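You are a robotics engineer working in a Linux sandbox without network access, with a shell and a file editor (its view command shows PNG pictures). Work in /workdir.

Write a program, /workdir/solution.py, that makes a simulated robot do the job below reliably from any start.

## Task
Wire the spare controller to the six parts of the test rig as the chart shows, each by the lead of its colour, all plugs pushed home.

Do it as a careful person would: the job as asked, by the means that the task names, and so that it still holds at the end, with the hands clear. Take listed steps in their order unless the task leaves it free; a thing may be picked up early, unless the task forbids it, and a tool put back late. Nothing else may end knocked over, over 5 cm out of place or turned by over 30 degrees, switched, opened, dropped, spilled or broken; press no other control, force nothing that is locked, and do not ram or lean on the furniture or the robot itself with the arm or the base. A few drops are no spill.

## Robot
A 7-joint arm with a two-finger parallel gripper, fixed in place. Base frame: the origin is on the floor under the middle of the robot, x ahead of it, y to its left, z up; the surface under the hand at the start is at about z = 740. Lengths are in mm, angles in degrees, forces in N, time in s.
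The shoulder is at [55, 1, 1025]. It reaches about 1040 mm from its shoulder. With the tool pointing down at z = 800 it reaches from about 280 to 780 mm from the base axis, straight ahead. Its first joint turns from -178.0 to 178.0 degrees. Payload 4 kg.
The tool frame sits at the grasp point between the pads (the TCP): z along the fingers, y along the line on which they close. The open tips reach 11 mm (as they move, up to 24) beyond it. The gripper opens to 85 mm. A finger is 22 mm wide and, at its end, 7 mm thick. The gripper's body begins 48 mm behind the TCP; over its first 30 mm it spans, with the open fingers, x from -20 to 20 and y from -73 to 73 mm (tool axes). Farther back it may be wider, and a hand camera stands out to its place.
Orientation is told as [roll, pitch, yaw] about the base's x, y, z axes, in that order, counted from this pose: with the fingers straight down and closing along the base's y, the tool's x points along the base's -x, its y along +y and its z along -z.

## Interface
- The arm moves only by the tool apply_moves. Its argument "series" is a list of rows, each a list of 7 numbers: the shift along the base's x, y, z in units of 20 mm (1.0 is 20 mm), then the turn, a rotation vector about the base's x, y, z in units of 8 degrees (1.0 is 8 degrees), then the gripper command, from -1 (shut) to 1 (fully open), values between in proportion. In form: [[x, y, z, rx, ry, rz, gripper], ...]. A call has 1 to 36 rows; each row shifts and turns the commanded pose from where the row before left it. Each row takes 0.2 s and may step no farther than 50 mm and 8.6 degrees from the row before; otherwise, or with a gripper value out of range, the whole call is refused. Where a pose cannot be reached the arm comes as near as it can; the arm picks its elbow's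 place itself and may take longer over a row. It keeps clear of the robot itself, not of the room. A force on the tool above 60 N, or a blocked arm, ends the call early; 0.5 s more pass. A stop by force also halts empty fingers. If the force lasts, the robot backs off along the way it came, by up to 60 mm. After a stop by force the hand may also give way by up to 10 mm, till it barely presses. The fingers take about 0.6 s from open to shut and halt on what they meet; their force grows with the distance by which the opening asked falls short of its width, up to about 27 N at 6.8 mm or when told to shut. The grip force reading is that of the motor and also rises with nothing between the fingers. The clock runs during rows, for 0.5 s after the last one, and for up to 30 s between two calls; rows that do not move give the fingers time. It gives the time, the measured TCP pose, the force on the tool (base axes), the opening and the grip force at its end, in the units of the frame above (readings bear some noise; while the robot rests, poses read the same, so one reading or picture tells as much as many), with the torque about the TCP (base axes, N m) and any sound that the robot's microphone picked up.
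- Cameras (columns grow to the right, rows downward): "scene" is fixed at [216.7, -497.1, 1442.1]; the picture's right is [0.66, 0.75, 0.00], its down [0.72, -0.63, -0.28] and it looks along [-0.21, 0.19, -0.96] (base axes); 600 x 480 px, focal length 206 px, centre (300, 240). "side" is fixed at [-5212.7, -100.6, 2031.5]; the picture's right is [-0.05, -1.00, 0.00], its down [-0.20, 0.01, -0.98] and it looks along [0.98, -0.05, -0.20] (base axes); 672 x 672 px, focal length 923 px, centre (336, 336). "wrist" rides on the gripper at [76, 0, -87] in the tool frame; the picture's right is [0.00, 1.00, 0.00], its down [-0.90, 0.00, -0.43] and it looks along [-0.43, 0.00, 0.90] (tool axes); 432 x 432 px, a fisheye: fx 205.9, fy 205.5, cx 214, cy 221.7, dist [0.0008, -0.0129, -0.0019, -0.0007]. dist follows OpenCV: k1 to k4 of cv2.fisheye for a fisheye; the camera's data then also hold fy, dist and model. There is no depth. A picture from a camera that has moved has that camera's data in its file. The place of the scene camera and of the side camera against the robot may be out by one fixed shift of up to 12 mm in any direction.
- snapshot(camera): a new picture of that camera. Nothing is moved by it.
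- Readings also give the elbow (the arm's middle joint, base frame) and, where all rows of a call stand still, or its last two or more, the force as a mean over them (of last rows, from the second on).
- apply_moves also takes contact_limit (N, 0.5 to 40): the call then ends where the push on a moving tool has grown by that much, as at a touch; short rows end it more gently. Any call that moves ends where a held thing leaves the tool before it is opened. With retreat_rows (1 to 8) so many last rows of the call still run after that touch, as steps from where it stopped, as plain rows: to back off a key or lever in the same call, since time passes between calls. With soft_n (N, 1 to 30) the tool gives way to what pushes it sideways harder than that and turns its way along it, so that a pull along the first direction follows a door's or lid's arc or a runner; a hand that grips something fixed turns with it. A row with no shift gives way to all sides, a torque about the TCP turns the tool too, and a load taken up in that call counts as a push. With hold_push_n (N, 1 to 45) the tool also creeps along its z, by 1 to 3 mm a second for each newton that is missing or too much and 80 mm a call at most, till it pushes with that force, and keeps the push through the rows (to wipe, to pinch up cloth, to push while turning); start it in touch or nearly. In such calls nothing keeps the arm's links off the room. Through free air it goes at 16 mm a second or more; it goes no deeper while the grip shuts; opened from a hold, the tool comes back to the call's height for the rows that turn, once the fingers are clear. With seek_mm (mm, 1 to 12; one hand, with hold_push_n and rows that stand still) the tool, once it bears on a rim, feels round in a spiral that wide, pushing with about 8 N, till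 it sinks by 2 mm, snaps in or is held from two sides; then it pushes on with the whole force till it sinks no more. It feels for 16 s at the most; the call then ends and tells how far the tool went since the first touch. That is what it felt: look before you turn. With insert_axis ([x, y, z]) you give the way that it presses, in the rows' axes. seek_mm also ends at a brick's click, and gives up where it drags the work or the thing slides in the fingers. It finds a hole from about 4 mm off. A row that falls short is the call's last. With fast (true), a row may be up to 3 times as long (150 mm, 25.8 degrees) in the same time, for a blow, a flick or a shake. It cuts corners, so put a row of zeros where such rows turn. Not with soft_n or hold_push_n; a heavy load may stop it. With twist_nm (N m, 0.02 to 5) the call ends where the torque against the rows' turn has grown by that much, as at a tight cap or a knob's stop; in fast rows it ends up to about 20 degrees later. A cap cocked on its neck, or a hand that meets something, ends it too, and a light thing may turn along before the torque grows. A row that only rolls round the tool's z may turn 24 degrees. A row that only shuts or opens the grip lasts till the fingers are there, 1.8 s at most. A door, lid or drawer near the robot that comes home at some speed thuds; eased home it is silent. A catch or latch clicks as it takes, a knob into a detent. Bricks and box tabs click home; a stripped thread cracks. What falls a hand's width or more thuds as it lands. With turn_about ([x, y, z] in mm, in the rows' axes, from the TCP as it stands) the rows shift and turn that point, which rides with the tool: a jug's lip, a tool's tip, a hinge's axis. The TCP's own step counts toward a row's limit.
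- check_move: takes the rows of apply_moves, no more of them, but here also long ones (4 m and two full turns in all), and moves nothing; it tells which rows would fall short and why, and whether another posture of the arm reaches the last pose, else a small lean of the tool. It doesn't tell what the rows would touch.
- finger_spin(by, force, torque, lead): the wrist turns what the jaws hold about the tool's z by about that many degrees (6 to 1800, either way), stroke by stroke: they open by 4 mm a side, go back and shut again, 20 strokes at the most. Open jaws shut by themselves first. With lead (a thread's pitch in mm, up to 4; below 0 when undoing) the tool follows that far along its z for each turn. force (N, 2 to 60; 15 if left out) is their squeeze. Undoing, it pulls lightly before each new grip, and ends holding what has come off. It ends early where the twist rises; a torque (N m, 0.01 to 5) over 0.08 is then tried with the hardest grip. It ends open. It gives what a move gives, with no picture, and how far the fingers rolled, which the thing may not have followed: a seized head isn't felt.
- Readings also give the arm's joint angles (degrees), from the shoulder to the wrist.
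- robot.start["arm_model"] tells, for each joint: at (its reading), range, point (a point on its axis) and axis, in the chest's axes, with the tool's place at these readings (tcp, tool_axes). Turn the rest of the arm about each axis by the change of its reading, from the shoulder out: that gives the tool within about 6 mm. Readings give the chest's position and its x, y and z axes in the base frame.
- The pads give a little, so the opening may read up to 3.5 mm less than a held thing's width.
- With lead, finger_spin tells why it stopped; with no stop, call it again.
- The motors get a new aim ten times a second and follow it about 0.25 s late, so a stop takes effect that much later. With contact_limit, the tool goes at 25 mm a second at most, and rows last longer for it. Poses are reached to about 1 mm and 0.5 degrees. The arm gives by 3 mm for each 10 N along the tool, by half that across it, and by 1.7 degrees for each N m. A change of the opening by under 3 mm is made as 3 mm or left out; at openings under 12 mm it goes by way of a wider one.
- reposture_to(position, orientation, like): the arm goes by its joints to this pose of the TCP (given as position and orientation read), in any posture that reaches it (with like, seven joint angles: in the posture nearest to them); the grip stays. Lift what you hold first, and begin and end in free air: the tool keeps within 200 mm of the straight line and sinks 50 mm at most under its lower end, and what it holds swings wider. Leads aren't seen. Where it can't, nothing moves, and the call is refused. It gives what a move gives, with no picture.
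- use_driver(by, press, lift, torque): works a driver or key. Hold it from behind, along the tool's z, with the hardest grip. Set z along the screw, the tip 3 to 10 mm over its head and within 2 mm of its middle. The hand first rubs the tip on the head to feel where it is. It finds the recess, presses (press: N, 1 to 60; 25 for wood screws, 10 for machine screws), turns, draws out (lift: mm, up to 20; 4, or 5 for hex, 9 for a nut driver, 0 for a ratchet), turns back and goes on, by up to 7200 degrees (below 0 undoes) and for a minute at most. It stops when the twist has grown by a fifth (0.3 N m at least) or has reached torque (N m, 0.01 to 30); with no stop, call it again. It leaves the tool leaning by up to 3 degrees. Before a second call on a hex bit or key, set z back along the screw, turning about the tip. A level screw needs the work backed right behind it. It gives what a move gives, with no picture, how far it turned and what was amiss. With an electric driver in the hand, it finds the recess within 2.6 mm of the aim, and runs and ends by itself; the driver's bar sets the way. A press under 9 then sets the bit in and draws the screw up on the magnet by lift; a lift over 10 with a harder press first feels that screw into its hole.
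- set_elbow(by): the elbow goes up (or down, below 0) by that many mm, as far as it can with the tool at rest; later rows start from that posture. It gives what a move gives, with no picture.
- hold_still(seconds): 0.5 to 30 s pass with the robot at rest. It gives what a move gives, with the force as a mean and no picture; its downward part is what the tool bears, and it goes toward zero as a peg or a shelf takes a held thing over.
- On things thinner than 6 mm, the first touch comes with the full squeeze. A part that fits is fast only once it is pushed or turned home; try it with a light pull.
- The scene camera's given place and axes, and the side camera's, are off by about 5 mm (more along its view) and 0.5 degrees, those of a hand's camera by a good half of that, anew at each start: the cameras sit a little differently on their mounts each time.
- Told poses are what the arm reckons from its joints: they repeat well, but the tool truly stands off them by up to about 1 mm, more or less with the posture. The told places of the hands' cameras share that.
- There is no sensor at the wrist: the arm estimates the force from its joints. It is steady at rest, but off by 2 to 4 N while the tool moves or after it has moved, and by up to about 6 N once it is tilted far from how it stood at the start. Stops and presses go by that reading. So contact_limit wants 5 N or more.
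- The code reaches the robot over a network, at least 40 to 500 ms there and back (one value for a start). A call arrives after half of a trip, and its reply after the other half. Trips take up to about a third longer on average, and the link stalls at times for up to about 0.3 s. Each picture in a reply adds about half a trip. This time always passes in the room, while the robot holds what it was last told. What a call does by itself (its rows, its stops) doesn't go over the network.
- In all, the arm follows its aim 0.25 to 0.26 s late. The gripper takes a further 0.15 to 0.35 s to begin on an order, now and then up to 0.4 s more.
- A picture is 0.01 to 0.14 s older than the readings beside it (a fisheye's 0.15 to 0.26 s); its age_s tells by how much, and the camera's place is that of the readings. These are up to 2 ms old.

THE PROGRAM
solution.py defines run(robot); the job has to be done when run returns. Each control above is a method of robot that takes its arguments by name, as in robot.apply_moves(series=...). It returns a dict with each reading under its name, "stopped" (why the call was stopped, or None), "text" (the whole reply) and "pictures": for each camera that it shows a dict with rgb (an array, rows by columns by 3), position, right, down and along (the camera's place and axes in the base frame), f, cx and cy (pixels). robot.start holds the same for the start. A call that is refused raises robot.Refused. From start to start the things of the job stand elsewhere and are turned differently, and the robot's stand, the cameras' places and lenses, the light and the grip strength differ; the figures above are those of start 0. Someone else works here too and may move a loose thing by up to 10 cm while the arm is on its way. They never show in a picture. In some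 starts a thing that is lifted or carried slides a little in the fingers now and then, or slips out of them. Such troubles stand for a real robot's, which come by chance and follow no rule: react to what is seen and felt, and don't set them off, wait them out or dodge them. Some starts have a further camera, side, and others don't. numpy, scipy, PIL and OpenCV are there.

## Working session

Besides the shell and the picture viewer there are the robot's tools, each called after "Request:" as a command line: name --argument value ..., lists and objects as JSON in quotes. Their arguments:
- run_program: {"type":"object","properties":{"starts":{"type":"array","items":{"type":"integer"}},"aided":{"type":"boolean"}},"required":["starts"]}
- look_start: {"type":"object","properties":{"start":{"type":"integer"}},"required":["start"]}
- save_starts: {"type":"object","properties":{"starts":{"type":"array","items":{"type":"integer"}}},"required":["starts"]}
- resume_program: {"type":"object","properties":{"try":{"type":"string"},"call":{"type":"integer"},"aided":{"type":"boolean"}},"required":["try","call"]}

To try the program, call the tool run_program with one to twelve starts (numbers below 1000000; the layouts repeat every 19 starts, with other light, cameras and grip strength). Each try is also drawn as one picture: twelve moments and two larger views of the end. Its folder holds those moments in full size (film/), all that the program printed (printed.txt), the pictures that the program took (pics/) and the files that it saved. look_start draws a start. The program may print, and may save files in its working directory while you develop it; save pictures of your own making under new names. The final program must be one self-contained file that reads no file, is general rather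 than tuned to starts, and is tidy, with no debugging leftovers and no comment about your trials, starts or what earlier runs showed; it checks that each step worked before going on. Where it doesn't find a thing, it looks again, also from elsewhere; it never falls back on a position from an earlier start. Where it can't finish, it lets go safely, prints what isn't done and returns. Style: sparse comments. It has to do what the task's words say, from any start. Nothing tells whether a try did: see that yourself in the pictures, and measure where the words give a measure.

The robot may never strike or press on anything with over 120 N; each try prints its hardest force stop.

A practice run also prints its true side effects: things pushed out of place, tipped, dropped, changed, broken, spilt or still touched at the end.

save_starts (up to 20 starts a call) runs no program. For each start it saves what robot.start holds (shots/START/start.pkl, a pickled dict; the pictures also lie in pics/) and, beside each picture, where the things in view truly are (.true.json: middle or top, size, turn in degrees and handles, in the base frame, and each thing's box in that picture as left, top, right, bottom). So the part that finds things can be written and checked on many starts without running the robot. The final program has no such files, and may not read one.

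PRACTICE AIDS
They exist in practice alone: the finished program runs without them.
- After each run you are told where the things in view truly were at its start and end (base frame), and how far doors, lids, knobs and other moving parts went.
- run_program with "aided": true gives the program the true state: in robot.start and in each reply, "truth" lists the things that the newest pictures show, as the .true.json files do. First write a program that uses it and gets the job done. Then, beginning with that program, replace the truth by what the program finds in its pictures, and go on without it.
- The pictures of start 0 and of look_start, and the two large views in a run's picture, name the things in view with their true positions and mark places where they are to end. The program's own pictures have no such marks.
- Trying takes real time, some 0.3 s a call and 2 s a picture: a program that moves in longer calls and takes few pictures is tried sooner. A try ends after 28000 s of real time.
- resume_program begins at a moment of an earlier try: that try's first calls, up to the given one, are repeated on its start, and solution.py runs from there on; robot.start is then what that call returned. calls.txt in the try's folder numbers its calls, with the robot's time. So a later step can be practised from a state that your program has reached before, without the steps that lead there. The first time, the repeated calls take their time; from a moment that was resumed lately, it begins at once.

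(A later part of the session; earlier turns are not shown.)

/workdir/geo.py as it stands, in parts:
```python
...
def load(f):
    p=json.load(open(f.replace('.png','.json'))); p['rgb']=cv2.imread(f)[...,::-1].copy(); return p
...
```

```bash
cd /workdir && ls && cat build.sh && for f in src/*.py; do echo "=== $f"; cat $f; done
```

```text
__pycache__
build.sh
dev.py
geo.py
kin.py
mont.py
pics
rigfit.py
runs
shots
show.py
solution.py
src
start0
t1.py
t2.py
t3.py
t4.py
t5.py
v
cd /workdir; cat src/[0-9]*.py > solution.py; python3 -c "import ast;ast.parse(open('solution.py').read())"
=== src/00_head.py
"""Wire the spare controller to the six parts of the test rig, using the hand camera.

Once the rig is found, everything is worked out in its frame: the origin is on the bench under the
middle of the row of sockets, x points into the sockets, y to their left and z up.
"""
from collections import namedtuple

import cv2
import numpy as np
from scipy import ndimage
from scipy.optimize import least_squares
from scipy.sparse.csgraph import connected_components, dijkstra
from scipy.spatial import cKDTree
from scipy.spatial.transform import Rotation

BENCH_Z = 740.0
UP = np.array([0.0, 0.0, 1.0])

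# The chart: lead, controller port, part.
CHART = {
    "blue": ("port 1", "fan"),
    "red": ("port 2", "battery"),
    "orange": ("port 3", "igniter"),
    "yellow": ("port 4", "auger"),
    "green": ("port 5", "pit sensor"),
    "white": ("port 6", "meat probe"),
}
HUES = {"red": 3, "orange": 26, "yellow": 49, "green": 137, "blue": 221}

# The rig: sockets along y, and its blocks as (front x, half width, top z).
SOCKETS = {
    "battery": 367, "fan": 277, "igniter": 187,
    "port 1": 110, "port 2": 66, "port 3": 22, "port 4": -22, "port 5": -66, "port 6": -110,
    "pit sensor": -187, "auger": -277, "meat probe": -367,
}
SOCKET_Z = 45.0
BLOCKS = [(-6, 435, 15), (0, 407, 84), (0, 139, 112), (45, 400, 175), (85, 200, 600)]

# Leads and plugs.
BODY, THICK, RELIEF = 26.0, 12.0, 12.0
PIN = {"blue": 10.0, "red": 10.0, "orange": 10.0, "yellow": 10.0, "green": 14.0, "white": 14.0}
CORD = 505.0

# The hand, in its tool frame.
DOWN = np.diag([-1.0, 1.0, -1.0])
CAMERA_AT = np.array([76.6, 0.0, -87.6])
CAMERA_AXES = Rotation.from_euler("zy", [90, -25.5], degrees=True).as_matrix()
TIP, PAD = 24.3, 11.0
TILT = 15.0
SWIVEL = 60.0

Pose = namedtuple("Pose", "at yaw tilt roll")


class Stuck(Exception):
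    """A step could not be carried out."""


def heading(yaw):
    return np.array([np.cos(np.radians(yaw)), np.sin(np.radians(yaw)), 0.0])


def bearing(vector):
    return np.degrees(np.arctan2(vector[1], vector[0]))


def wrap(angle):
    return (angle + 180) % 360 - 180


def turn(yaw, pitch=0.0, roll=0.0):
    """Axes of something that points along yaw, nose up by pitch, rolled about its length."""
    return Rotation.from_euler("yxz", [-pitch, roll, yaw], degrees=True).as_matrix()


def axes(pose):
    return turn(pose.yaw, pose.tilt, pose.roll) @ DOWN


def pose_with(point, at, yaw=0.0, tilt=TILT, roll=0.0):
    """The pose that puts a point of the hand at a place."""
    return Pose(np.asarray(at, float) - turn(yaw, tilt, roll) @ DOWN @ point, yaw, tilt, roll)


def shifted(pose, by):
    return pose._replace(at=pose.at + by)


def line(start, end, step=40.0):
    """Poses from start (left out) to end, close enough together to be one row each."""
    swing = np.abs(np.subtract(end[1:], start[1:]))
    count = max(1, int(np.ceil(max(np.linalg.norm(end.at - start.at) / step,
                                   np.hypot(swing[0] + 0.5 * swing[2], swing[1:].sum()) / 7.5))))
    return [Pose(*(a + (b - a) * k / count for a, b in zip(start, end))) for k in range(1, count + 1)]


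class Frame:
    """An upright frame on the bench."""

    def __init__(self, x=0.0, y=0.0, yaw=0.0):
        self.origin, self.yaw, self.axes = np.array([x, y, BENCH_Z]), yaw, turn(yaw)

    def to_base(self, point):
        return self.origin + np.asarray(point) @ self.axes.T

    def from_base(self, point):
        return (np.asarray(point) - self.origin) @ self.axes

    def moved(self, x, y, yaw):
        return Frame(*self.to_base([x, y, 0.0])[:2], self.yaw + yaw)


=== src/10_arm.py
class Kinematics:
    """The arm's joints, in the base frame.

    With its camera toward the robot, the hand is near the end of the last joint. So the arm works
    with the wrist flipped and the elbow swung out to the left, which leaves room to turn both ways.
    """

    def __init__(self, start):
        model, chest = start["arm_model"], np.array(start["chest position"])
        self.rest = np.array(model["at"])
        self.points = np.array(model["point"]) + chest
        self.lines = np.array(model["axis"]) / np.linalg.norm(model["axis"], axis=1)[:, None]
        self.tcp, self.tool = np.array(model["tcp"]) + chest, np.array(model["tool_axes"]).T
        self.wrist = self.tool.T @ (self.points[5] - self.tcp)
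        self.shoulder = np.array([*self.points[0, :2], self.points[1, 2]])

    def forward(self, joints):
        turns = Rotation.from_rotvec(self.lines * np.radians(joints - self.rest)[:, None]).as_matrix()
        spin, shift, points, lines = np.eye(3), np.zeros(3), [], []
        for point, axis, own in zip(self.points, self.lines, turns):
            points.append(spin @ point + shift)
            lines.append(spin @ axis)
            shift, spin = shift + spin @ (point - own @ point), spin @ own
        return spin @ self.tcp + shift, spin @ self.tool, np.array(points), np.array(lines)

    def _left_and_up(self, wrist):
        out = (wrist - self.shoulder) / np.linalg.norm(wrist - self.shoulder)
        left = np.cross(UP, out) / np.hypot(*out[:2])
        return left, np.cross(out, left)

    def swivel(self, joints):
        points = self.forward(joints)[2]
        left, up = self._left_and_up(points[5])
        return bearing([(points[3] - self.shoulder) @ up, (points[3] - self.shoulder) @ left])

    def solve(self, at, tool, joints, swivel=None):
        """Joints for a pose, by least motion or with the elbow at a given swivel; None if there are none."""
        joints = np.array(joints, float)
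        for _ in range(40):
            tcp, spin, points, lines = self.forward(joints)
            miss = np.r_[(at - tcp) / 300, Rotation.from_matrix(tool @ spin.T).as_rotvec()]
            slope = np.vstack([np.cross(lines, tcp - points).T / 300, lines.T])
            if swivel is not None:
                left, up = self._left_and_up(at + tool @ self.wrist)
                across = heading(swivel)[0] * left - heading(swivel)[1] * up
                miss = np.r_[miss, across @ (self.shoulder - points[3]) / 1000]
                slope = np.vstack([slope, np.r_[np.cross(lines[:3], points[3] - points[:3]) @ across / 1000, np.zeros(4)]])
            if np.abs(miss).max() < 5e-4:
                return joints
            change = slope.T @ np.linalg.solve(slope @ slope.T + 1e-5 * np.eye(len(miss)), miss)
            joints += np.degrees(change) * min(1.0, 0.35 / np.abs(change).max())
        return None

    def posture(self, at, tool, yaw, swivel=SWIVEL):
        """The working posture for a pose, whose yaw counts whole turns; None if it is out of reach."""
        out = at + tool @ self.wrist - self.shoulder
        reach = np.linalg.norm(out)
        if not 255 < reach < 722 or np.hypot(*out[:2]) < 170:
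            return None
        bend = np.interp(reach, [250, 400, 600, 730], [144, 115, 72, 15])
        guess = [bearing(out) + bend * 0.33, 60, 75, bend, 110, -65, yaw - bearing(out) + 60]
        joints = self.solve(at, tool, guess, swivel)
        return joints if joints is not None and self.roomy(joints) else None

    @staticmethod
    def roomy(joints):
        return bool(np.all(joints > [-165, 5, 15, 10, 30, -112, -168]) and np.all(joints < [165, 115, 165, 143, 168, -18, 168]))


def hand_outline(width):
    """Points on the outside of the hand, in its tool frame."""
    half = width / 2
    fingers = [(PAD, half + 7, TIP), (PAD, half + 14, 8), (14, half + 30, -15), (14, 52 + half / 2, -35),
               (14, 63 + half / 4, -52), (14, 63 + half / 4, -72), (20, half + 18, -15), (20, 45, -78), (38, 25, -85)]
    corners = [(sx * x, sy * y, z) for x, y, z in fingers for sx in (-1, 1) for sy in (-1, 1)]
    corners += [(x, sy * 20, z) for x, z in ((62, -78), (96, -92), (102, -122), (-70, -95)) for sy in (-1, 1)]
    return np.array(corners, float)


def clear_of_rig(pose, width, margin=3.0):
    x, y, z = (pose.at + hand_outline(width) @ axes(pose).T).T
    return not any(np.any((x > front - margin) & (np.abs(y) < half + margin) & (z < top + margin))
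                   for front, half, top in BLOCKS)


class Arm:
    """Moves the hand and takes its pictures, in the frame self.frame."""

    def __init__(self, robot):
        self.robot, self.reading = robot, robot.start
        self.kin = Kinematics(robot.start)
        self.frame, self.mount = Frame(), np.zeros(6)
        self.width, self.sounds = 85.0, []
        self.pose = Pose(np.zeros(3), 0.0, 0.0, 0.0)
        self._note(robot.start)

    def _place(self, at, tool):
        pitch, roll, yaw = Rotation.from_matrix(tool @ DOWN).as_euler("yxz", degrees=True)
        return Pose(at, self.pose.yaw + wrap(yaw - self.pose.yaw), -pitch, roll)

    def _note(self, reading):
        """Take in a reply. The turn that was asked is kept where the noisier reading agrees with it."""
        self.reading = reading
        tool = self.frame.axes.T @ Rotation.from_euler("xyz", reading["orientation"], degrees=True).as_matrix() @ DOWN
        told = self._place(self.frame.from_base(reading["position"]), tool)
        agrees = np.abs(np.subtract(told[1:], self.pose[1:])).max() < 0.8
        self.pose = self.pose._replace(at=told.at) if agrees else told
        if reading.get("heard"):
            self.sounds.append(str(reading["heard"]))
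        return reading

    def use_frame(self, frame):
        self.pose = self.pose._replace(yaw=self.pose.yaw + self.frame.yaw - frame.yaw)
        self.frame = frame
        self._note(dict(self.reading, heard=None))

    @property
    def force(self):
        return np.array(self.reading["force"]) @ self.frame.axes

    @property
    def joints(self):
        return np.array(self.reading["joint angles"], float)

    @property
    def shoulder(self):
        return self.frame.from_base(self.kin.shoulder)

    def _in_base(self, pose):
        return self.frame.to_base(pose.at), self.frame.axes @ axes(pose)

    def posture(self, pose):
        return self.kin.posture(*self._in_base(pose), pose.yaw + self.frame.yaw)

    def reaches(self, *poses):
        return all(self.posture(pose) is not None for pose in poses)

    def look(self):
        """A picture from the hand. The camera's place is also the best measure of the hand's pose."""
        picture = self.robot.snapshot(camera="wrist")["pictures"]["wrist"]
        view = View(picture, self.frame, self.mount)
        self.pose = self._place(view.hand_at, view.hand_axes)
        return view

    def run(self, poses, **limits):
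        """One row for each pose. Returns whether all of them were run."""
        for first in range(0, len(poses), 36):
            rows, last = [], self.pose
            for pose in poses[first:first + 36]:
                spin = Rotation.from_matrix(axes(pose) @ axes(last).T).as_rotvec(degrees=True)
                rows.append([*map(float, self.frame.axes @ (pose.at - last.at) / 20),
                             *map(float, self.frame.axes @ spin / 8), self.width / 42.5 - 1])
                last = pose
            reading = self.robot.apply_moves(series=rows, **limits)
            self.pose = last
            self._note(reading)
            if reading["stopped"] or any("out of reach" in key for key in reading):
                return False
        return True

    def shift(self, by, step=20.0, **limits):
        return self.run(line(self.pose, shifted(self.pose, by), step), **limits)

    def grip(self, width):
        """Set the opening, and give back the one that the fingers reach."""
        self.width = width
        self.run([self.pose] * 3)
        return self.reading["grip_width"]

    def settle_elbow(self):
        wanted = self.kin.solve(*self._in_base(self.pose), self.joints, SWIVEL)
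        if wanted is not None:
            rise = self.kin.forward(wanted)[2][3, 2] - self.kin.forward(self.joints)[2][3, 2]
            if abs(rise) > 8:
                self._note(self.robot.set_elbow(by=float(rise)))

    def move(self, *goals, step=40.0):
        """Go through the goals in straight lines, putting the elbow back whenever it would stray."""
        poses = [pose for a, b in zip((self.pose,) + goals, goals) for pose in line(a, b, step)]
        while poses:
            joints, count = self.joints, 0
            for pose in poses:
                joints = self.kin.solve(*self._in_base(pose), joints)
                strays = joints is None or not self.kin.roomy(joints) or abs(self.kin.swivel(joints) - SWIVEL) > 20
                if strays and count:
                    break
                if strays:
                    self.settle_elbow()
                    joints = self.joints
                count += 1
            if not self.run(poses[:count]):
                raise Stuck("the arm stopped short")
            poses = poses[count:]
            if poses:
                self.settle_elbow()
                poses = line(self.pose, poses[0], 45) + poses[1:]

    def take_posture(self, pose):
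        """Go by the joints into the working posture. Returns whether that could be done."""
        joints = self.posture(pose)
        if joints is None:
            return False
        at, tool = self._in_base(pose)
        try:
            reading = self.robot.reposture_to(
                position=at.tolist(), like=joints.tolist(),
                orientation=Rotation.from_matrix(tool @ DOWN).as_euler("xyz", degrees=True).tolist())
        except self.robot.Refused:
            return False
        self.pose = pose
        self._note(reading)
        return self.kin.roomy(self.joints)


=== src/20_view.py
class View:
    """A fisheye picture of the hand camera, placed in a frame and corrected for the camera's mount."""

    def __init__(self, picture, frame, mount):
        self.picture, self.rgb = picture, np.asarray(picture["rgb"], np.float32)
        told = Rotation.from_matrix(np.array([picture[key] for key in ("right", "down", "along")]).T).as_matrix()
        told, at = frame.axes.T @ told, frame.from_base(picture["position"])
        self.hand_axes = told @ CAMERA_AXES.T
        self.hand_at = at - self.hand_axes @ CAMERA_AT
        self.at = at + told @ mount[:3]
        self.axes = told @ Rotation.from_rotvec(mount[3:], degrees=True).as_matrix()
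        self.focal = np.array([picture["f"], picture["fy"]])
        self.centre = np.array([picture["cx"], picture["cy"]])

    def project(self, points):
        local = (np.asarray(points, float) - self.at) @ self.axes
        radius = np.hypot(local[..., 0], local[..., 1]) + 1e-9
        angle = np.minimum(np.arctan2(radius, local[..., 2]), 1.5)
        bent = angle * np.polyval([*self.picture["dist"][::-1], 1.0], angle ** 2)
        return self.centre + self.focal * local[..., :2] * (bent / radius)[..., None]

    def sample(self, points, image=None):
        pixels = self.project(points).astype(np.float32)
        return cv2.remap(self.rgb if image is None else image, pixels[..., 0], pixels[..., 1], cv2.INTER_LINEAR)

    def open_sight(self, points):
        """Which points lie inside the picture and beyond the fingertips, where the hand hides nothing."""
        pixels = self.project(points)
        return (np.linalg.norm(pixels - self.centre, axis=-1) < 206) & (pixels[..., 1] < self.centre[1] + 12)


def grid(xs, ys, z):
    x, y = np.meshgrid(xs, ys, indexing="ij")
    return np.dstack([x, y, np.full(x.shape, float(z))])


def disc(size):
    return cv2.getStructuringElement(cv2.MORPH_ELLIPSE, (size, size))


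def hue_and_chroma(rgb):
    hsv = cv2.cvtColor(np.ascontiguousarray(rgb, np.float32), cv2.COLOR_RGB2HSV)
    return hsv[..., 0], hsv[..., 1] * hsv[..., 2]


=== src/30_rig.py
def guess_frame(view, shoulder):
    """A rough frame in the middle of the leads, which lie along the rig on the robot's side of it."""
    span = np.arange(-900, 900, 3.0)
    points = grid(shoulder[0] + span, shoulder[1] + span, 3)
    rgb = view.sample(points)
    lit = rgb.min(axis=2) > 45
    hue, chroma = hue_and_chroma(rgb / np.median(rgb[lit], axis=0))
    near = np.linalg.norm(points[..., :2] - shoulder[:2], axis=2) < 900
    cords = []
    for colour in ("red", "yellow", "green", "blue"):
        mask = (near & (chroma > 0.22) & (np.abs(wrap(hue - HUES[colour])) < (10 if HUES[colour] < 90 else 25))).astype(np.uint8)
        labels, count = ndimage.label(cv2.dilate(mask, disc(7)))
        for label, box in enumerate(ndimage.find_objects(labels), 1):
            piece = points[box][(labels[box] == label) & (mask[box] > 0)][:, :2]
            if len(piece) > 40:
                spread, directions = np.linalg.eigh(np.cov(piece.T))
                length = np.sqrt(12 * spread[1])
                if length > 150 and len(piece) * 9 / length < 20:
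                    cords.append((length, piece.mean(axis=0), directions[:, 1]))
    if sum(length for length, _, _ in cords) < 500:
        return None
    along = np.linalg.eigh(sum(length * np.outer(way, way) for length, _, way in cords))[1][:, 1]
    middle = np.average([at for _, at, _ in cords], axis=0, weights=[length for length, _, _ in cords])
    across = np.array([along[1], -along[0]])
    return (*middle, bearing(across if across @ (middle - shoulder[:2]) > 0 else -across))


def find_hole(view, name, reach=6.0):
    """The pixel of a socket's hole, searched within reach of where the rig's frame has it; or None."""
    scale, rim = 0.33, 12.0
    span = np.arange(-round((reach + rim) / scale), round((reach + rim) / scale) + 1) * scale
    across, up = np.meshgrid(span, span)
    points = np.dstack([0 * across, SOCKETS[name] + across, SOCKET_Z + up])
    if view.at[0] > -25 or np.linalg.norm(view.project(points[0, 0]) - view.centre) > 205:
        return None
    patch = view.sample(points).mean(axis=2)
    edge = round(reach / scale)
    radius = np.hypot(across, up)[edge:-edge, edge:-edge]
    pattern = (radius > 2.8) & ((radius < 9.5) | (not name.startswith("port")))
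    blur = np.linalg.norm(view.at - points[0, 0]) / 280 / scale
    match = cv2.matchTemplate(patch, cv2.GaussianBlur(pattern.astype(np.float32), (0, 0), blur), cv2.TM_CCOEFF_NORMED)
    row, column = np.unravel_index(match.argmax(), match.shape)
    if match.max() < 0.78 or min(row, column) == 0 or max(row, column) == 2 * edge:
        return None

    def peak(a, b, c):
        return 0.5 * (a - c) / (a - 2 * b + c)

    return view.project([0.0, SOCKETS[name] + (column - edge + peak(*match[row, column - 1:column + 2])) * scale,
                         SOCKET_Z + (row - edge + peak(*match[row - 1:row + 2, column])) * scale])


def port_rows(view):
    """Places (x, y, yaw) where the picture looks like the controller's row of six ringed ports, best first."""
    scale = 2.0
    xs, ys = view.at[0] + np.arange(60, 620, scale), view.at[1] + np.arange(-500, 500, scale)
    stamp = grid(np.arange(-12, 13, scale), np.arange(-132, 133, scale), 0)
    radius = np.min([np.hypot(stamp[..., 0], stamp[..., 1] - y) for y in SOCKETS.values()], axis=0)
    pattern = cv2.GaussianBlur(((radius > 3) & (radius < 10)).astype(np.float32), (0, 0), 0.8)
    found = []
    for yaw in np.arange(-14, 14.1, 1.0):
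        points = (grid(xs, ys, SOCKET_Z) - view.at) @ turn(yaw).T + view.at
        match = cv2.matchTemplate(view.sample(points).mean(axis=2), pattern, cv2.TM_CCOEFF_NORMED)
        for row, column in np.argwhere((match > 0.45) & (match == ndimage.maximum_filter(match, 7))):
            found.append((match[row, column], *points[row + len(stamp) // 2, column + stamp.shape[1] // 2, :2], yaw))
    return [place[1:] for place in sorted(found, reverse=True)[:25]]


def fit_rig(pictures, frame, mount, reach):
    """Refine the rig's frame and the camera's mount on the holes seen. Also gives how many were seen."""
    seen = [{name: find_hole(View(picture, frame, mount), name, reach) for name in SOCKETS} for picture in pictures]
    seen = [{name: pixel for name, pixel in holes.items() if pixel is not None} for holes in seen]
    count = sum(map(len, seen))
    if count < 4:
        return frame, mount, 0

    def misses(values):
        rig, out = frame.moved(*values[:3]), [values[3:6] / 3, values[6:9] / 0.35, values[9:] / 0.4]
        for picture, holes, sway in zip(pictures, seen, values[9:].reshape(-1, 3)):
            if holes:
                places = np.array([[0, SOCKETS[name], SOCKET_Z] for name in holes]) + sway
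                out.append((View(picture, rig, values[3:9]).project(places) - list(holes.values())).ravel() / 0.25)
        return np.concatenate(out)

    fit = least_squares(misses, np.r_[np.zeros(3), mount, np.zeros(3 * len(pictures))], loss="soft_l1")
    agreeing = int((np.abs(fit.fun[-2 * count:]).reshape(-1, 2).max(axis=1) < 4).sum())
    return frame.moved(*fit.x[:3]), fit.x[3:9], agreeing


def approach_bench(arm):
    """Find the leads, from the start picture or by looking round, and bring the hand over them."""
    view = View(arm.robot.start["pictures"]["wrist"], arm.frame, arm.mount)
    guess = guess_frame(view, arm.shoulder)
    for azimuth in (0, -50, 50, -100):
        if guess is None:
            base = arm.frame
            arm.use_frame(Frame(*arm.kin.shoulder[:2], azimuth))
            there = arm.take_posture(Pose(np.array([360.0, 0, 330]), 0.0, 0.0, 0.0))
            arm.use_frame(base)
            guess = guess_frame(arm.look(), arm.shoulder) if there else None
    if guess is None:
        raise Stuck("no leads were found")
    arm.use_frame(Frame(*guess))
    x, y, _ = arm.shoulder
    for out, side, height in ((330, 200, 270), (330, 280, 320), (380, 120, 320), (280, 250, 380)):
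        if arm.take_posture(Pose(np.array([x + out, y - np.copysign(side, y), height]), 0.0, 20.0, 0.0)):
            return
    raise Stuck("the arm found no way into its working posture")


def locate_rig(arm):
    """Find the row of sockets, and calibrate the camera's mount on it."""
    approach_bench(arm)
    first = arm.pose
    for ahead, aside, height in ((0, 0, 230), (40, 120, 200), (40, -120, 200), (90, 0, 200), (0, 250, 220), (0, -250, 220)):
        pose = Pose(np.array([first.at[0] + ahead, first.at[1] + aside, height]), 0.0, 28.0, 0.0)
        if not arm.reaches(*line(arm.pose, pose)):
            continue
        arm.move(pose)
        view = arm.look()
        fits = (fit_rig([view.picture], arm.frame.moved(*place), arm.mount, 6.0) for place in port_rows(view)[:8])
        frame, _, count = max(fits, key=lambda fit: fit[2], default=(None, None, 0))
        if count >= 7:
            break
    else:
        raise Stuck("the rig was not found")
    arm.use_frame(frame)
    pictures = [view.picture]
    for x, y, z, yaw, tilt in ((-85, 0, 105, 0, 25), (-105, 90, 135, -70, 10), (-105, -90, 135, 70, 10)):
        pose = Pose(np.array([x, y, z], float), yaw, tilt, 0.0)
        if arm.reaches(*line(arm.pose, pose)):
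            arm.move(pose)
            pictures.append(arm.look().picture)
    for reach in (7.0, 4.0):
        frame, arm.mount, count = fit_rig(pictures, frame, arm.mount, reach)
    if count < 12:
        raise Stuck("the rig's sockets could not be measured")
    arm.use_frame(frame)
    print("rig", frame.origin.round(1), round(frame.yaw, 2), "mount", arm.mount.round(2), count, len(pictures), "shoulder", arm.shoulder.round())


=== src/90_run.py
def run(robot):
    arm = Arm(robot)
    locate_rig(arm)
    for y in (-330, 0, 330):
        for roll in (0, 10, 20, 30):
            roll *= np.sign(y)
            pose = pose_with(CAMERA_AT, [-200, y - 300 * np.tan(np.radians(roll)), 300], 0.0, 5.0, roll)
            if arm.reaches(pose):
                arm.move(pose)
                arm.look()
                print(y, roll, arm.joints, arm.reading["time_s"])
                break
```

```bash
cd /workdir && sh build.sh
```

```text
(no output)
```

Request:
run_program --starts '[0,1,2,3,4,5]'

```text
start 0: the program ran to its end; ended at 38 s after 21 calls; force stops 0; side effects: none; picture: runs/010_start0/film.png
truly, at the start (base frame, mm): blue lead middle [406.0, -422.0, 743.0]; blue plug middle [681.0, -420.0, 746.0], turned 101.0 degrees; blue plug middle [130.0, -425.0, 746.0], turned 88.0 degrees; red lead middle [443.0, -225.0, 743.0]; red plug middle [717.0, -257.0, 746.0], turned 10.0 degrees; red plug middle [168.0, -197.0, 746.0], turned 25.0 degrees; orange lead middle [325.0, -368.0, 743.0]; orange plug middle [601.0, -361.0, 746.0], turned 26.0 degrees; orange plug middle [49.0, -375.0, 746.0], turned -4.0 degrees; yellow lead middle [137.0, -306.0, 743.0]; yellow plug middle [400.0, -251.0, 746.0], turned -85.0 degrees; yellow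 plug middle [-134.0, -317.0, 746.0], turned 100.0 degrees; green lead middle [215.0, -430.0, 743.0]; green plug middle [489.0, -472.0, 746.0], turned 63.0 degrees; green plug middle [-62.0, -416.0, 746.0], turned 47.0 degrees; white lead middle [176.0, -266.0, 743.0]
truly, at the end (base frame, mm): blue lead middle [406.0, -422.0, 743.0]; blue plug middle [681.0, -420.0, 746.0], turned 101.0 degrees; blue plug middle [130.0, -425.0, 746.0], turned 88.0 degrees; red lead middle [443.0, -225.0, 743.0]; red plug middle [717.0, -257.0, 746.0], turned 10.0 degrees; red plug middle [168.0, -197.0, 746.0], turned 25.0 degrees; orange lead middle [325.0, -368.0, 743.0]; orange plug middle [601.0, -361.0, 746.0], turned 26.0 degrees; orange plug middle [49.0, -375.0, 746.0], turned -4.0 degrees; yellow lead middle [137.0, -306.0, 743.0]; yellow plug middle [400.0, -251.0, 746.0], turned -85.0 degrees; yellow plug middle [-134.0, -317.0, 746.0], turned 100.0 degrees; green lead middle [215.0, -430.0, 743.0]; green plug middle [489.0, -472.0, 746.0], turned 63.0 degrees; green plug middle [-62.0, -416.0, 746.0], turned 47.0 degrees; white lead middle [176.0, -266.0, 743.0]
rig [ 290.5 -481.4  740. ] -89.88 mount [ 0.19  3.8   0.64 -0.11 -0.13  0.05] 36 4 shoulder [-482. -230.  285.]
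-330 0 [-49.3  49.1 103.8 111.6 127.9 -84.7  74.9] 26.6
0 0 [ -5.1  53.8 100.  102.2 125.9 -86.   20.8] 32.2
330 0 [-14.   62.5  71.3  38.1 124.3 -97.1 -38.9] 38.0

start 1: the program ran to its end; ended at 30 s after 17 calls; force stops 0; side effects: none; picture: runs/010_start1/film.png
truly, at the start (base frame, mm): blue lead middle [547.0, 391.0, 743.0]; blue plug middle [514.0, 664.0, 746.0], turned -171.0 degrees; red lead middle [342.0, 180.0, 743.0]; red plug middle [337.0, 456.0, 746.0], turned 145.0 degrees; red plug middle [348.0, -96.0, 746.0], turned 151.0 degrees; orange lead middle [512.0, 260.0, 743.0]; orange plug middle [477.0, -14.0, 746.0], turned 151.0 degrees; yellow lead middle [380.0, 255.0, 743.0]; yellow plug middle [386.0, 530.0, 746.0], turned 21.0 degrees; yellow plug middle [373.0, -21.0, 746.0], turned 147.0 degrees; green lead middle [555.0, 186.0, 744.0]; green plug middle [549.0, 461.0, 750.0], turned 150.0 degrees; green plug middle [544.0, -92.0, 746.0], turned 16.0 degrees; white lead middle [455.0, 108.0, 743.0]; white plug middle [445.0, 386.0, 746.0], turned 7.0 degrees; white plug middle [466.0, -169.0, 746.0], turned 179.0 degrees
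truly, at the end (base frame, mm): blue lead middle [547.0, 391.0, 743.0]; blue plug middle [514.0, 664.0, 746.0], turned -171.0 degrees; blue plug middle [573.0, 118.0, 746.0], turned 4.0 degrees; red lead middle [342.0, 180.0, 743.0]; red plug middle [337.0, 456.0, 746.0], turned 145.0 degrees; red plug middle [348.0, -96.0, 746.0], turned 151.0 degrees; orange lead middle [512.0, 260.0, 743.0]; orange plug middle [571.0, 528.0, 746.0], turned 64.0 degrees; orange plug middle [477.0, -14.0, 746.0], turned 151.0 degrees; yellow lead middle [380.0, 255.0, 743.0]; yellow plug middle [386.0, 530.0, 746.0], turned 21.0 degrees; yellow plug middle [373.0, -21.0, 746.0], turned 147.0 degrees; green lead middle [555.0, 186.0, 744.0]; green plug middle [549.0, 461.0, 750.0], turned 150.0 degrees; green plug middle [544.0, -92.0, 746.0], turned 16.0 degrees; white lead middle [455.0, 108.0, 743.0]
rig [627.7 239.5 740. ] -0.49 mount [ 3.09  0.6  -3.9  -0.05 -0.36  0.02] 37 4 shoulder [-566. -244.  285.]
-330 0 [ 36.2  44.7  86.2  98.4 130.3 -78.6  57.1] 25.1
0 0 [ 71.1  54.9  90.4  86.8 123.5 -87.5  16.5] 27.8
330 10 [ 69.3  63.7  80.4  45.1 108.6 -93.  -25.9] 30.1

start 2: the program crashed; ended at 2 s after 4 calls; force stops 0; side effects: none; picture: runs/010_start2/film.png
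truly, at the start (base frame, mm): blue lead middle [456.0, 332.0, 743.0]; blue plug middle [413.0, 603.0, 746.0], turned -166.0 degrees; blue plug middle [466.0, 58.0, 749.0], turned 8.0 degrees; red lead middle [406.0, 277.0, 743.0]; red plug middle [455.0, 548.0, 746.0], turned -101.0 degrees; red plug middle [361.0, 5.0, 746.0], turned 172.0 degrees; orange lead middle [521.0, 204.0, 743.0]; orange plug middle [536.0, 480.0, 746.0], turned 93.0 degrees; orange plug middle [504.0, -71.0, 746.0], turned 24.0 degrees; yellow lead middle [327.0, 46.0, 743.0]; yellow plug middle [342.0, 321.0, 746.0], turned 19.0 degrees; yellow plug middle [311.0, -229.0, 746.0], turned 145.0 degrees; green lead middle [468.0, 96.0, 743.0]; green plug middle [441.0, 371.0, 746.0], turned 13.0 degrees; green plug middle [499.0, -179.0, 746.0], turned -164.0 degrees; white lead middle [496.0, 20.0, 744.0]
truly, at the end (base frame, mm): blue lead middle [456.0, 332.0, 743.0]; blue plug middle [413.0, 603.0, 746.0], turned -166.0 degrees; blue plug middle [466.0, 58.0, 749.0], turned 8.0 degrees; red lead middle [406.0, 277.0, 743.0]; red plug middle [455.0, 548.0, 746.0], turned -101.0 degrees; red plug middle [361.0, 5.0, 746.0], turned 172.0 degrees; orange lead middle [521.0, 204.0, 743.0]; orange plug middle [536.0, 480.0, 746.0], turned 93.0 degrees; orange plug middle [504.0, -71.0, 746.0], turned 24.0 degrees; yellow lead middle [327.0, 46.0, 743.0]; yellow plug middle [342.0, 321.0, 746.0], turned 19.0 degrees; yellow plug middle [311.0, -229.0, 746.0], turned 145.0 degrees; green lead middle [468.0, 96.0, 743.0]; green plug middle [441.0, 371.0, 746.0], turned 13.0 degrees; green plug middle [499.0, -179.0, 746.0], turned -164.0 degrees; white lead middle [496.0, 20.0, 744.0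]
Traceback (most recent call last):
  File "solution.py", line 515, in run
    locate_rig(arm)
    ~~~~~~~~~~^^^^^
  File "solution.py", line 484, in locate_rig
    approach_bench(arm)
    ~~~~~~~~~~~~~~^^^^^
  File "solution.py", line 479, in approach_bench
    raise Stuck("the arm found no way into its working posture")
<run_path>.Stuck: the arm found no way into its working posture

start 3: the program ran to its end; ended at 44 s after 19 calls; force stops 0; side effects: none; picture: runs/010_start3/film.png
truly, at the start (base frame, mm): blue lead middle [468.0, -303.0, 743.0]; blue plug middle [744.0, -308.0, 746.0], turned -7.0 degrees; blue plug middle [194.0, -282.0, 746.0], turned -16.0 degrees; red lead middle [314.0, -212.0, 743.0]; red plug middle [583.0, -211.0, 746.0], turned -102.0 degrees; red plug middle [41.0, -215.0, 746.0], turned -90.0 degrees; orange lead middle [416.0, -421.0, 743.0]; orange plug middle [691.0, -424.0, 746.0], turned -96.0 degrees; orange plug middle [141.0, -421.0, 746.0], turned 15.0 degrees; yellow lead middle [430.0, -216.0, 743.0]; yellow plug middle [703.0, -224.0, 746.0], turned -67.0 degrees; yellow plug middle [158.0, -202.0, 746.0], turned 101.0 degrees; green lead middle [323.0, -387.0, 743.0]; green plug middle [596.0, -441.0, 746.0], turned 161.0 degrees; green plug middle [48.0, -345.0, 746.0], turned 46.0 degrees; white lead middle [357.0, -324.0, 743.0]
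truly, at the end (base frame, mm): blue lead middle [468.0, -303.0, 743.0]; blue plug middle [744.0, -308.0, 746.0], turned -7.0 degrees; blue plug middle [194.0, -282.0, 746.0], turned -16.0 degrees; red lead middle [314.0, -212.0, 743.0]; red plug middle [583.0, -211.0, 746.0], turned -102.0 degrees; red plug middle [41.0, -215.0, 746.0], turned -90.0 degrees; orange lead middle [416.0, -421.0, 743.0]; orange plug middle [691.0, -424.0, 746.0], turned -96.0 degrees; orange plug middle [141.0, -421.0, 746.0], turned 15.0 degrees; yellow lead middle [430.0, -216.0, 743.0]; yellow plug middle [703.0, -224.0, 746.0], turned -67.0 degrees; yellow plug middle [158.0, -202.0, 746.0], turned 101.0 degrees; green lead middle [323.0, -387.0, 743.0]; green plug middle [596.0, -441.0, 746.0], turned 161.0 degrees; green plug middle [48.0, -345.0, 746.0], turned 46.0 degrees; white lead middle [357.0, -324.0, 743.0]
rig [ 389. -479.  740.] -90.14 mount [ 0.33  1.56 -2.   -0.31 -0.05  0.03] 38 4 shoulder [-478. -330.  285.]
-330 0 [-30.4  46.7 105.2 115.  130.4 -80.8  59.5] 33.6
0 0 [ -1.8  53.5  90.7  90.2 126.8 -85.7   2.5] 39.7
330 10 [-13.7  65.1  79.1  36.2 109.2 -93.5 -41.2] 43.1

start 4: the program crashed; ended at 1 s after 4 calls; force stops 0; side effects: none; picture: runs/010_start4/film.png
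truly, at the start (base frame, mm): blue lead middle [452.0, 369.0, 743.0]; blue plug middle [383.0, 635.0, 746.0], turned 147.0 degrees; blue plug middle [562.0, 121.0, 746.0], turned -50.0 degrees; red lead middle [379.0, 280.0, 743.0]; red plug middle [348.0, 547.0, 746.0], turned -163.0 degrees; red plug middle [361.0, 5.0, 746.0], turned 134.0 degrees; orange lead middle [494.0, 155.0, 743.0]; orange plug middle [487.0, 430.0, 746.0], turned -173.0 degrees; orange plug middle [511.0, -120.0, 746.0], turned -38.0 degrees; yellow lead middle [341.0, 216.0, 743.0]; yellow plug middle [340.0, 491.0, 746.0], turned 9.0 degrees; yellow plug middle [347.0, -60.0, 746.0], turned 147.0 degrees; green lead middle [502.0, 45.0, 743.0]; green plug middle [531.0, 321.0, 746.0], turned -4.0 degrees; green plug middle [474.0, -231.0, 746.0], turned 179.0 degrees; white lead middle [340.0, 184.0, 743.0]
truly, at the end (base frame, mm): blue lead middle [452.0, 369.0, 743.0]; blue plug middle [383.0, 635.0, 746.0], turned 147.0 degrees; blue plug middle [562.0, 121.0, 746.0], turned -50.0 degrees; red lead middle [379.0, 280.0, 743.0]; red plug middle [348.0, 547.0, 746.0], turned -163.0 degrees; red plug middle [361.0, 5.0, 746.0], turned 134.0 degrees; orange lead middle [494.0, 155.0, 743.0]; orange plug middle [487.0, 430.0, 746.0], turned -173.0 degrees; orange plug middle [511.0, -120.0, 746.0], turned -38.0 degrees; yellow lead middle [341.0, 216.0, 743.0]; yellow plug middle [340.0, 491.0, 746.0], turned 9.0 degrees; yellow plug middle [347.0, -60.0, 746.0], turned 147.0 degrees; green lead middle [502.0, 45.0, 743.0]; green plug middle [531.0, 321.0, 746.0], turned -4.0 degrees; green plug middle [474.0, -231.0, 746.0], turned 179.0 degrees; white lead middle [340.0, 184.0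, 743.0]
Traceback (most recent call last):
  File "solution.py", line 515, in run
    locate_rig(arm)
    ~~~~~~~~~~^^^^^
  File "solution.py", line 484, in locate_rig
    approach_bench(arm)
    ~~~~~~~~~~~~~~^^^^^
  File "solution.py", line 479, in approach_bench
    raise Stuck("the arm found no way into its working posture")
<run_path>.Stuck: the arm found no way into its working posture

start 5: the program ran to its end; ended at 48 s after 23 calls; force stops 0; side effects: none; picture: runs/010_start5/film.png
truly, at the start (base frame, mm): blue lead middle [440.0, 406.0, 743.0]; blue plug middle [385.0, 677.0, 746.0], turned 96.0 degrees; red lead middle [255.0, 236.0, 743.0]; red plug middle [252.0, 512.0, 746.0], turned 144.0 degrees; red plug middle [258.0, -40.0, 746.0], turned 151.0 degrees; orange lead middle [408.0, 316.0, 743.0]; orange plug middle [371.0, 590.0, 746.0], turned 110.0 degrees; orange plug middle [445.0, 43.0, 746.0], turned 93.0 degrees; yellow lead middle [332.0, 157.0, 743.0]; yellow plug middle [295.0, 430.0, 746.0], turned 25.0 degrees; yellow plug middle [383.0, -113.0, 746.0], turned -140.0 degrees; green lead middle [499.0, 289.0, 743.0]; green plug middle [494.0, 567.0, 746.0], turned 8.0 degrees; green plug middle [503.0, 11.0, 746.0], turned 171.0 degrees; white lead middle [364.0, 85.0, 743.0]; white plug middle [378.0, 362.0, 746.0], turned -9.0 degrees
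truly, at the end (base frame, mm): blue lead middle [440.0, 406.0, 743.0]; blue plug middle [385.0, 677.0, 746.0], turned 96.0 degrees; blue plug middle [495.0, 136.0, 746.0], turned -175.0 degrees; red lead middle [255.0, 236.0, 743.0]; red plug middle [252.0, 512.0, 746.0], turned 144.0 degrees; orange lead middle [408.0, 316.0, 743.0]; orange plug middle [371.0, 590.0, 746.0], turned 110.0 degrees; orange plug middle [445.0, 43.0, 746.0], turned 93.0 degrees; yellow lead middle [332.0, 157.0, 743.0]; yellow plug middle [295.0, 430.0, 746.0], turned 25.0 degrees; green lead middle [499.0, 289.0, 743.0]; green plug middle [494.0, 567.0, 746.0], turned 8.0 degrees; green plug middle [503.0, 11.0, 746.0], turned 171.0 degrees; white lead middle [364.0, 85.0, 743.0]; white plug middle [378.0, 362.0, 746.0], turned -9.0 degrees
rig [533.4 237.6 740. ] 0.01 mount [ 0.39  2.24 -1.71 -0.13 -0.13 -0.18] 23 4 shoulder [-473. -237.  285.]
-330 0 [ 42.8  48.3 105.  113.6 128.6 -83.7  74.8] 33.5
0 0 [ 86.   53.7 100.2 102.3 126.  -86.3  19.9] 40.1
330 0 [ 76.2  62.9  71.1  36.6 124.3 -97.7 -40.6] 46.8
```

```bash
cd /workdir && cat runs/010_start2/calls.txt | cut -c1-600; echo; cat runs/010_start4/calls.txt | cut -c1-600; echo; head -8 runs/010_start5/calls.txt | cut -c1-500; echo; head -5 runs/007_start4/calls.txt | cut -c1-500; ls runs/010_start2
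```

```text
1 13.4 s reposture_to
2 14.8 s apply_moves
3 15.2 s snapshot
4 18.1 s apply_moves
5 18.5 s snapshot
6 21.7 s apply_moves
7 22.1 s snapshot
8 26.4 s apply_moves

1 11.0 s reposture_to
2 15.1 s apply_moves
3 15.4 s snapshot
4 16.8 s apply_moves
5 17.0 s snapshot
film
film.png
pics
printed.txt
solution.pycat: runs/010_start2/calls.txt: No such file or directory
cat: runs/010_start4/calls.txt: No such file or directory
```

```bash
cd /workdir && cat runs/007_start4/solution.py | head -60; grep -n "reposture" -B8 -A8 dev.py | head -80; python3 - <<'E'
import pickle
for s in range(19):
    d=pickle.load(open(f'shots/{s}/start.pkl','rb'))
    print(s,d['position'],d['orientation'],d['joint angles'])
E
```

```text
import sys; sys.path.insert(0,'/workdir')
from dev import *
np.set_printoptions(precision=2,suppress=True,linewidth=200)
def run(robot):
    a=Arm2(robot)
    a.repo([400,250,950],toolR(0,5),60)
    ang=-97;R=toolR(ang,15)
    d=np.array([np.cos(np.radians(ang)),np.sin(np.radians(ang)),0]); front=np.array([474,-231,746.])+12*d
    low=front-26*d-5*UP
    p=low-R@np.array([11,0,24.3])
    a.go(p+[0,0,60],R,24); a.snap()
    a.go(p+[0,0,8],R); fine(a,p+[0,0,8],R); a.snap()
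    a.by([0,0,-8]); a.snap()
    a.width(0,5); a.snap()
    a.by([0,0,60]); a.snap()
    c=np.array([579.5,190.4-187,786]); R=toolR(0,15); d=np.array([1.,0,0])
    tip=R@np.array([11,0,24.3])+40*d+5*UP
    a.go(c-40*d-tip+10*UP,R,step=20); a.J(); a.snap()
    a.go(c-15*d-tip,R); fine(a,c-15*d-tip,R); a.snap()
    a.by(11*d); a.snap()
    a.show=lambda t:None
    for dy,dz in [(0,0),(0,1),(0,2),(0,3),(0,4),(0,-1),(0,-2),(0,-3),(0,-4),(1,0),(2,0),(3,0),(4,0),(-1,0),(-2,0),(-3,0),(-4,0)]:
        a.by([0,dy,dz]); p0=np.array(a.last['position'])
        a.by([11,0,0],step=2); print(dy,dz,'from',p0-(c-tip),'to',np.array(a.last['position'])-(c-tip),a.last['force'],a.last.get('heard'))
        a.by([-11,0,0],step=4); a.by([0,-dy,-dz])
    a.snap()
40-        q[2]+=np.clip(e,-20,20)
41-    return q,ok
42-class Arm2(Arm):
43-    def __init__(s,robot,p=None,R=None):
44-        super().__init__(robot); s.k=Kin(robot.start) if 'arm_model' in robot.start else Kin(pickle.load(open('/workdir/shots/4/start.pkl','rb')))
45-        s.p,s.R=s.pose() if p is None else (np.array(p,float),R)
46-    def repo(s,p,R,psi=60):
47-        q,ok=posture(s.k,np.array(p,float),R,psi); print(q.round(),ok)
48:        s.last=s.r.reposture_to(position=list(map(float,p)),orientation=rpy(R),like=q.tolist()); s.show('repo'); s.p,s.R=np.array(p,float),R
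49-    def by(s,d,**k):
50-        s.p=s.p+np.array(d); return super().by(d,**k)
51-    def go(s,p,R,w=None,step=40,**k):
52-        if w is not None: s.g=w/42.5-1
53-        p=np.array(p,float); d=p-s.p; w=Rot.from_matrix(R@s.R.T).as_rotvec(degrees=True)
54-        n=int(max(1,np.ceil(np.linalg.norm(d)/step),np.ceil(np.linalg.norm(w)/8)))
55-        q=np.array(s.last['joint angles'])
56-        for f in np.arange(1,n+1)/n: q,ok=s.k.ik(s.p+d*f,Rot.from_rotvec(w*f,degrees=True).as_matrix()@s.R,q)
0 [12.3, -376.0, 1117.1] [0.0, 0.0, 0.0] [-97.2, 8.9, 0.3, 83.7, -0.1, 87.4, -82.5]
1 [257.3, 338.2, 1079.4] [0.0, -0.1, 0.1] [57.0, 11.1, -3.2, 87.8, 0.7, 81.0, 119.9]
2 [458.0, 40.9, 1107.0] [-0.2, 0.0, 0.1] [-37.9, 23.0, -66.4, 80.4, 21.2, 90.0, 153.4]
3 [313.9, -303.8, 1116.2] [0.0, 0.0, -0.1] [-48.5, 11.2, 2.3, 81.0, -0.4, 87.9, -129.3]
4 [431.4, 102.4, 1041.1] [0.0, 0.0, 0.0] [-34.5, 27.5, -74.8, 93.1, 26.8, 80.2, 136.7]
5 [152.1, 434.0, 1065.7] [0.0, 0.0, 0.0] [74.5, 18.6, -4.8, 80.4, 1.6, 81.0, 100.7]
6 [276.1, 331.7, 1122.1] [-0.1, 0.1, 0.0] [57.7, 11.2, 1.4, 79.8, -0.3, 89.0, 123.6]
7 [323.6, 326.7, 1083.5] [0.0, 0.0, 0.0] [51.8, 14.8, 1.1, 82.2, -0.3, 82.9, 129.4]
8 [412.3, 125.9, 1045.1] [0.0, 0.0, 0.0] [-32.2, 24.9, -74.7, 94.4, 24.5, 79.6, 134.3]
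9 [457.7, 46.7, 1094.6] [-0.2, -0.1, 0.0] [-37.7, 23.6, -67.1, 82.5, 21.9, 88.0, 151.7]
10 [250.0, 281.1, 1130.2] [0.0, 0.0, 0.0] [53.3, 3.5, -2.6, 87.5, 0.2, 89.1, 124.1]
11 [437.5, 322.4, 1092.2] [0.0, -0.1, 0.0] [39.4, 25.6, -1.7, 64.8, 0.8, 89.5, 139.1]
12 [459.4, -24.7, 1105.1] [0.0, 0.0, 0.1] [50.7, 32.6, 94.8, 83.9, -32.8, 97.7, -139.8]
13 [396.7, -232.0, 1113.5] [0.0, 0.0, 0.0] [-10.1, 13.8, 33.0, 80.0, -7.5, 88.4, -137.4]
14 [377.4, 261.7, 1079.7] [-0.1, 0.1, 0.0] [27.5, 14.7, -15.7, 83.8, 4.0, 82.2, 136.7]
15 [235.6, 348.9, 1049.2] [0.0, 0.0, 0.1] [63.2, 11.8, 0.1, 92.6, 0.0, 75.6, 117.0]
16 [193.3, 404.7, 1094.8] [0.0, 0.0, 0.1] [73.5, 15.5, 2.7, 79.2, -0.7, 85.3, 109.2]
17 [338.1, 165.0, 1135.7] [0.0, 0.0, 0.1] [18.7, 1.6, -12.1, 88.5, 0.3, 90.0, 149.2]
18 [127.0, 354.3, 1113.4] [0.0, 0.0, 0.0] [78.3, 6.4, -0.9, 87.3, 0.1, 86.3, 100.8]
```

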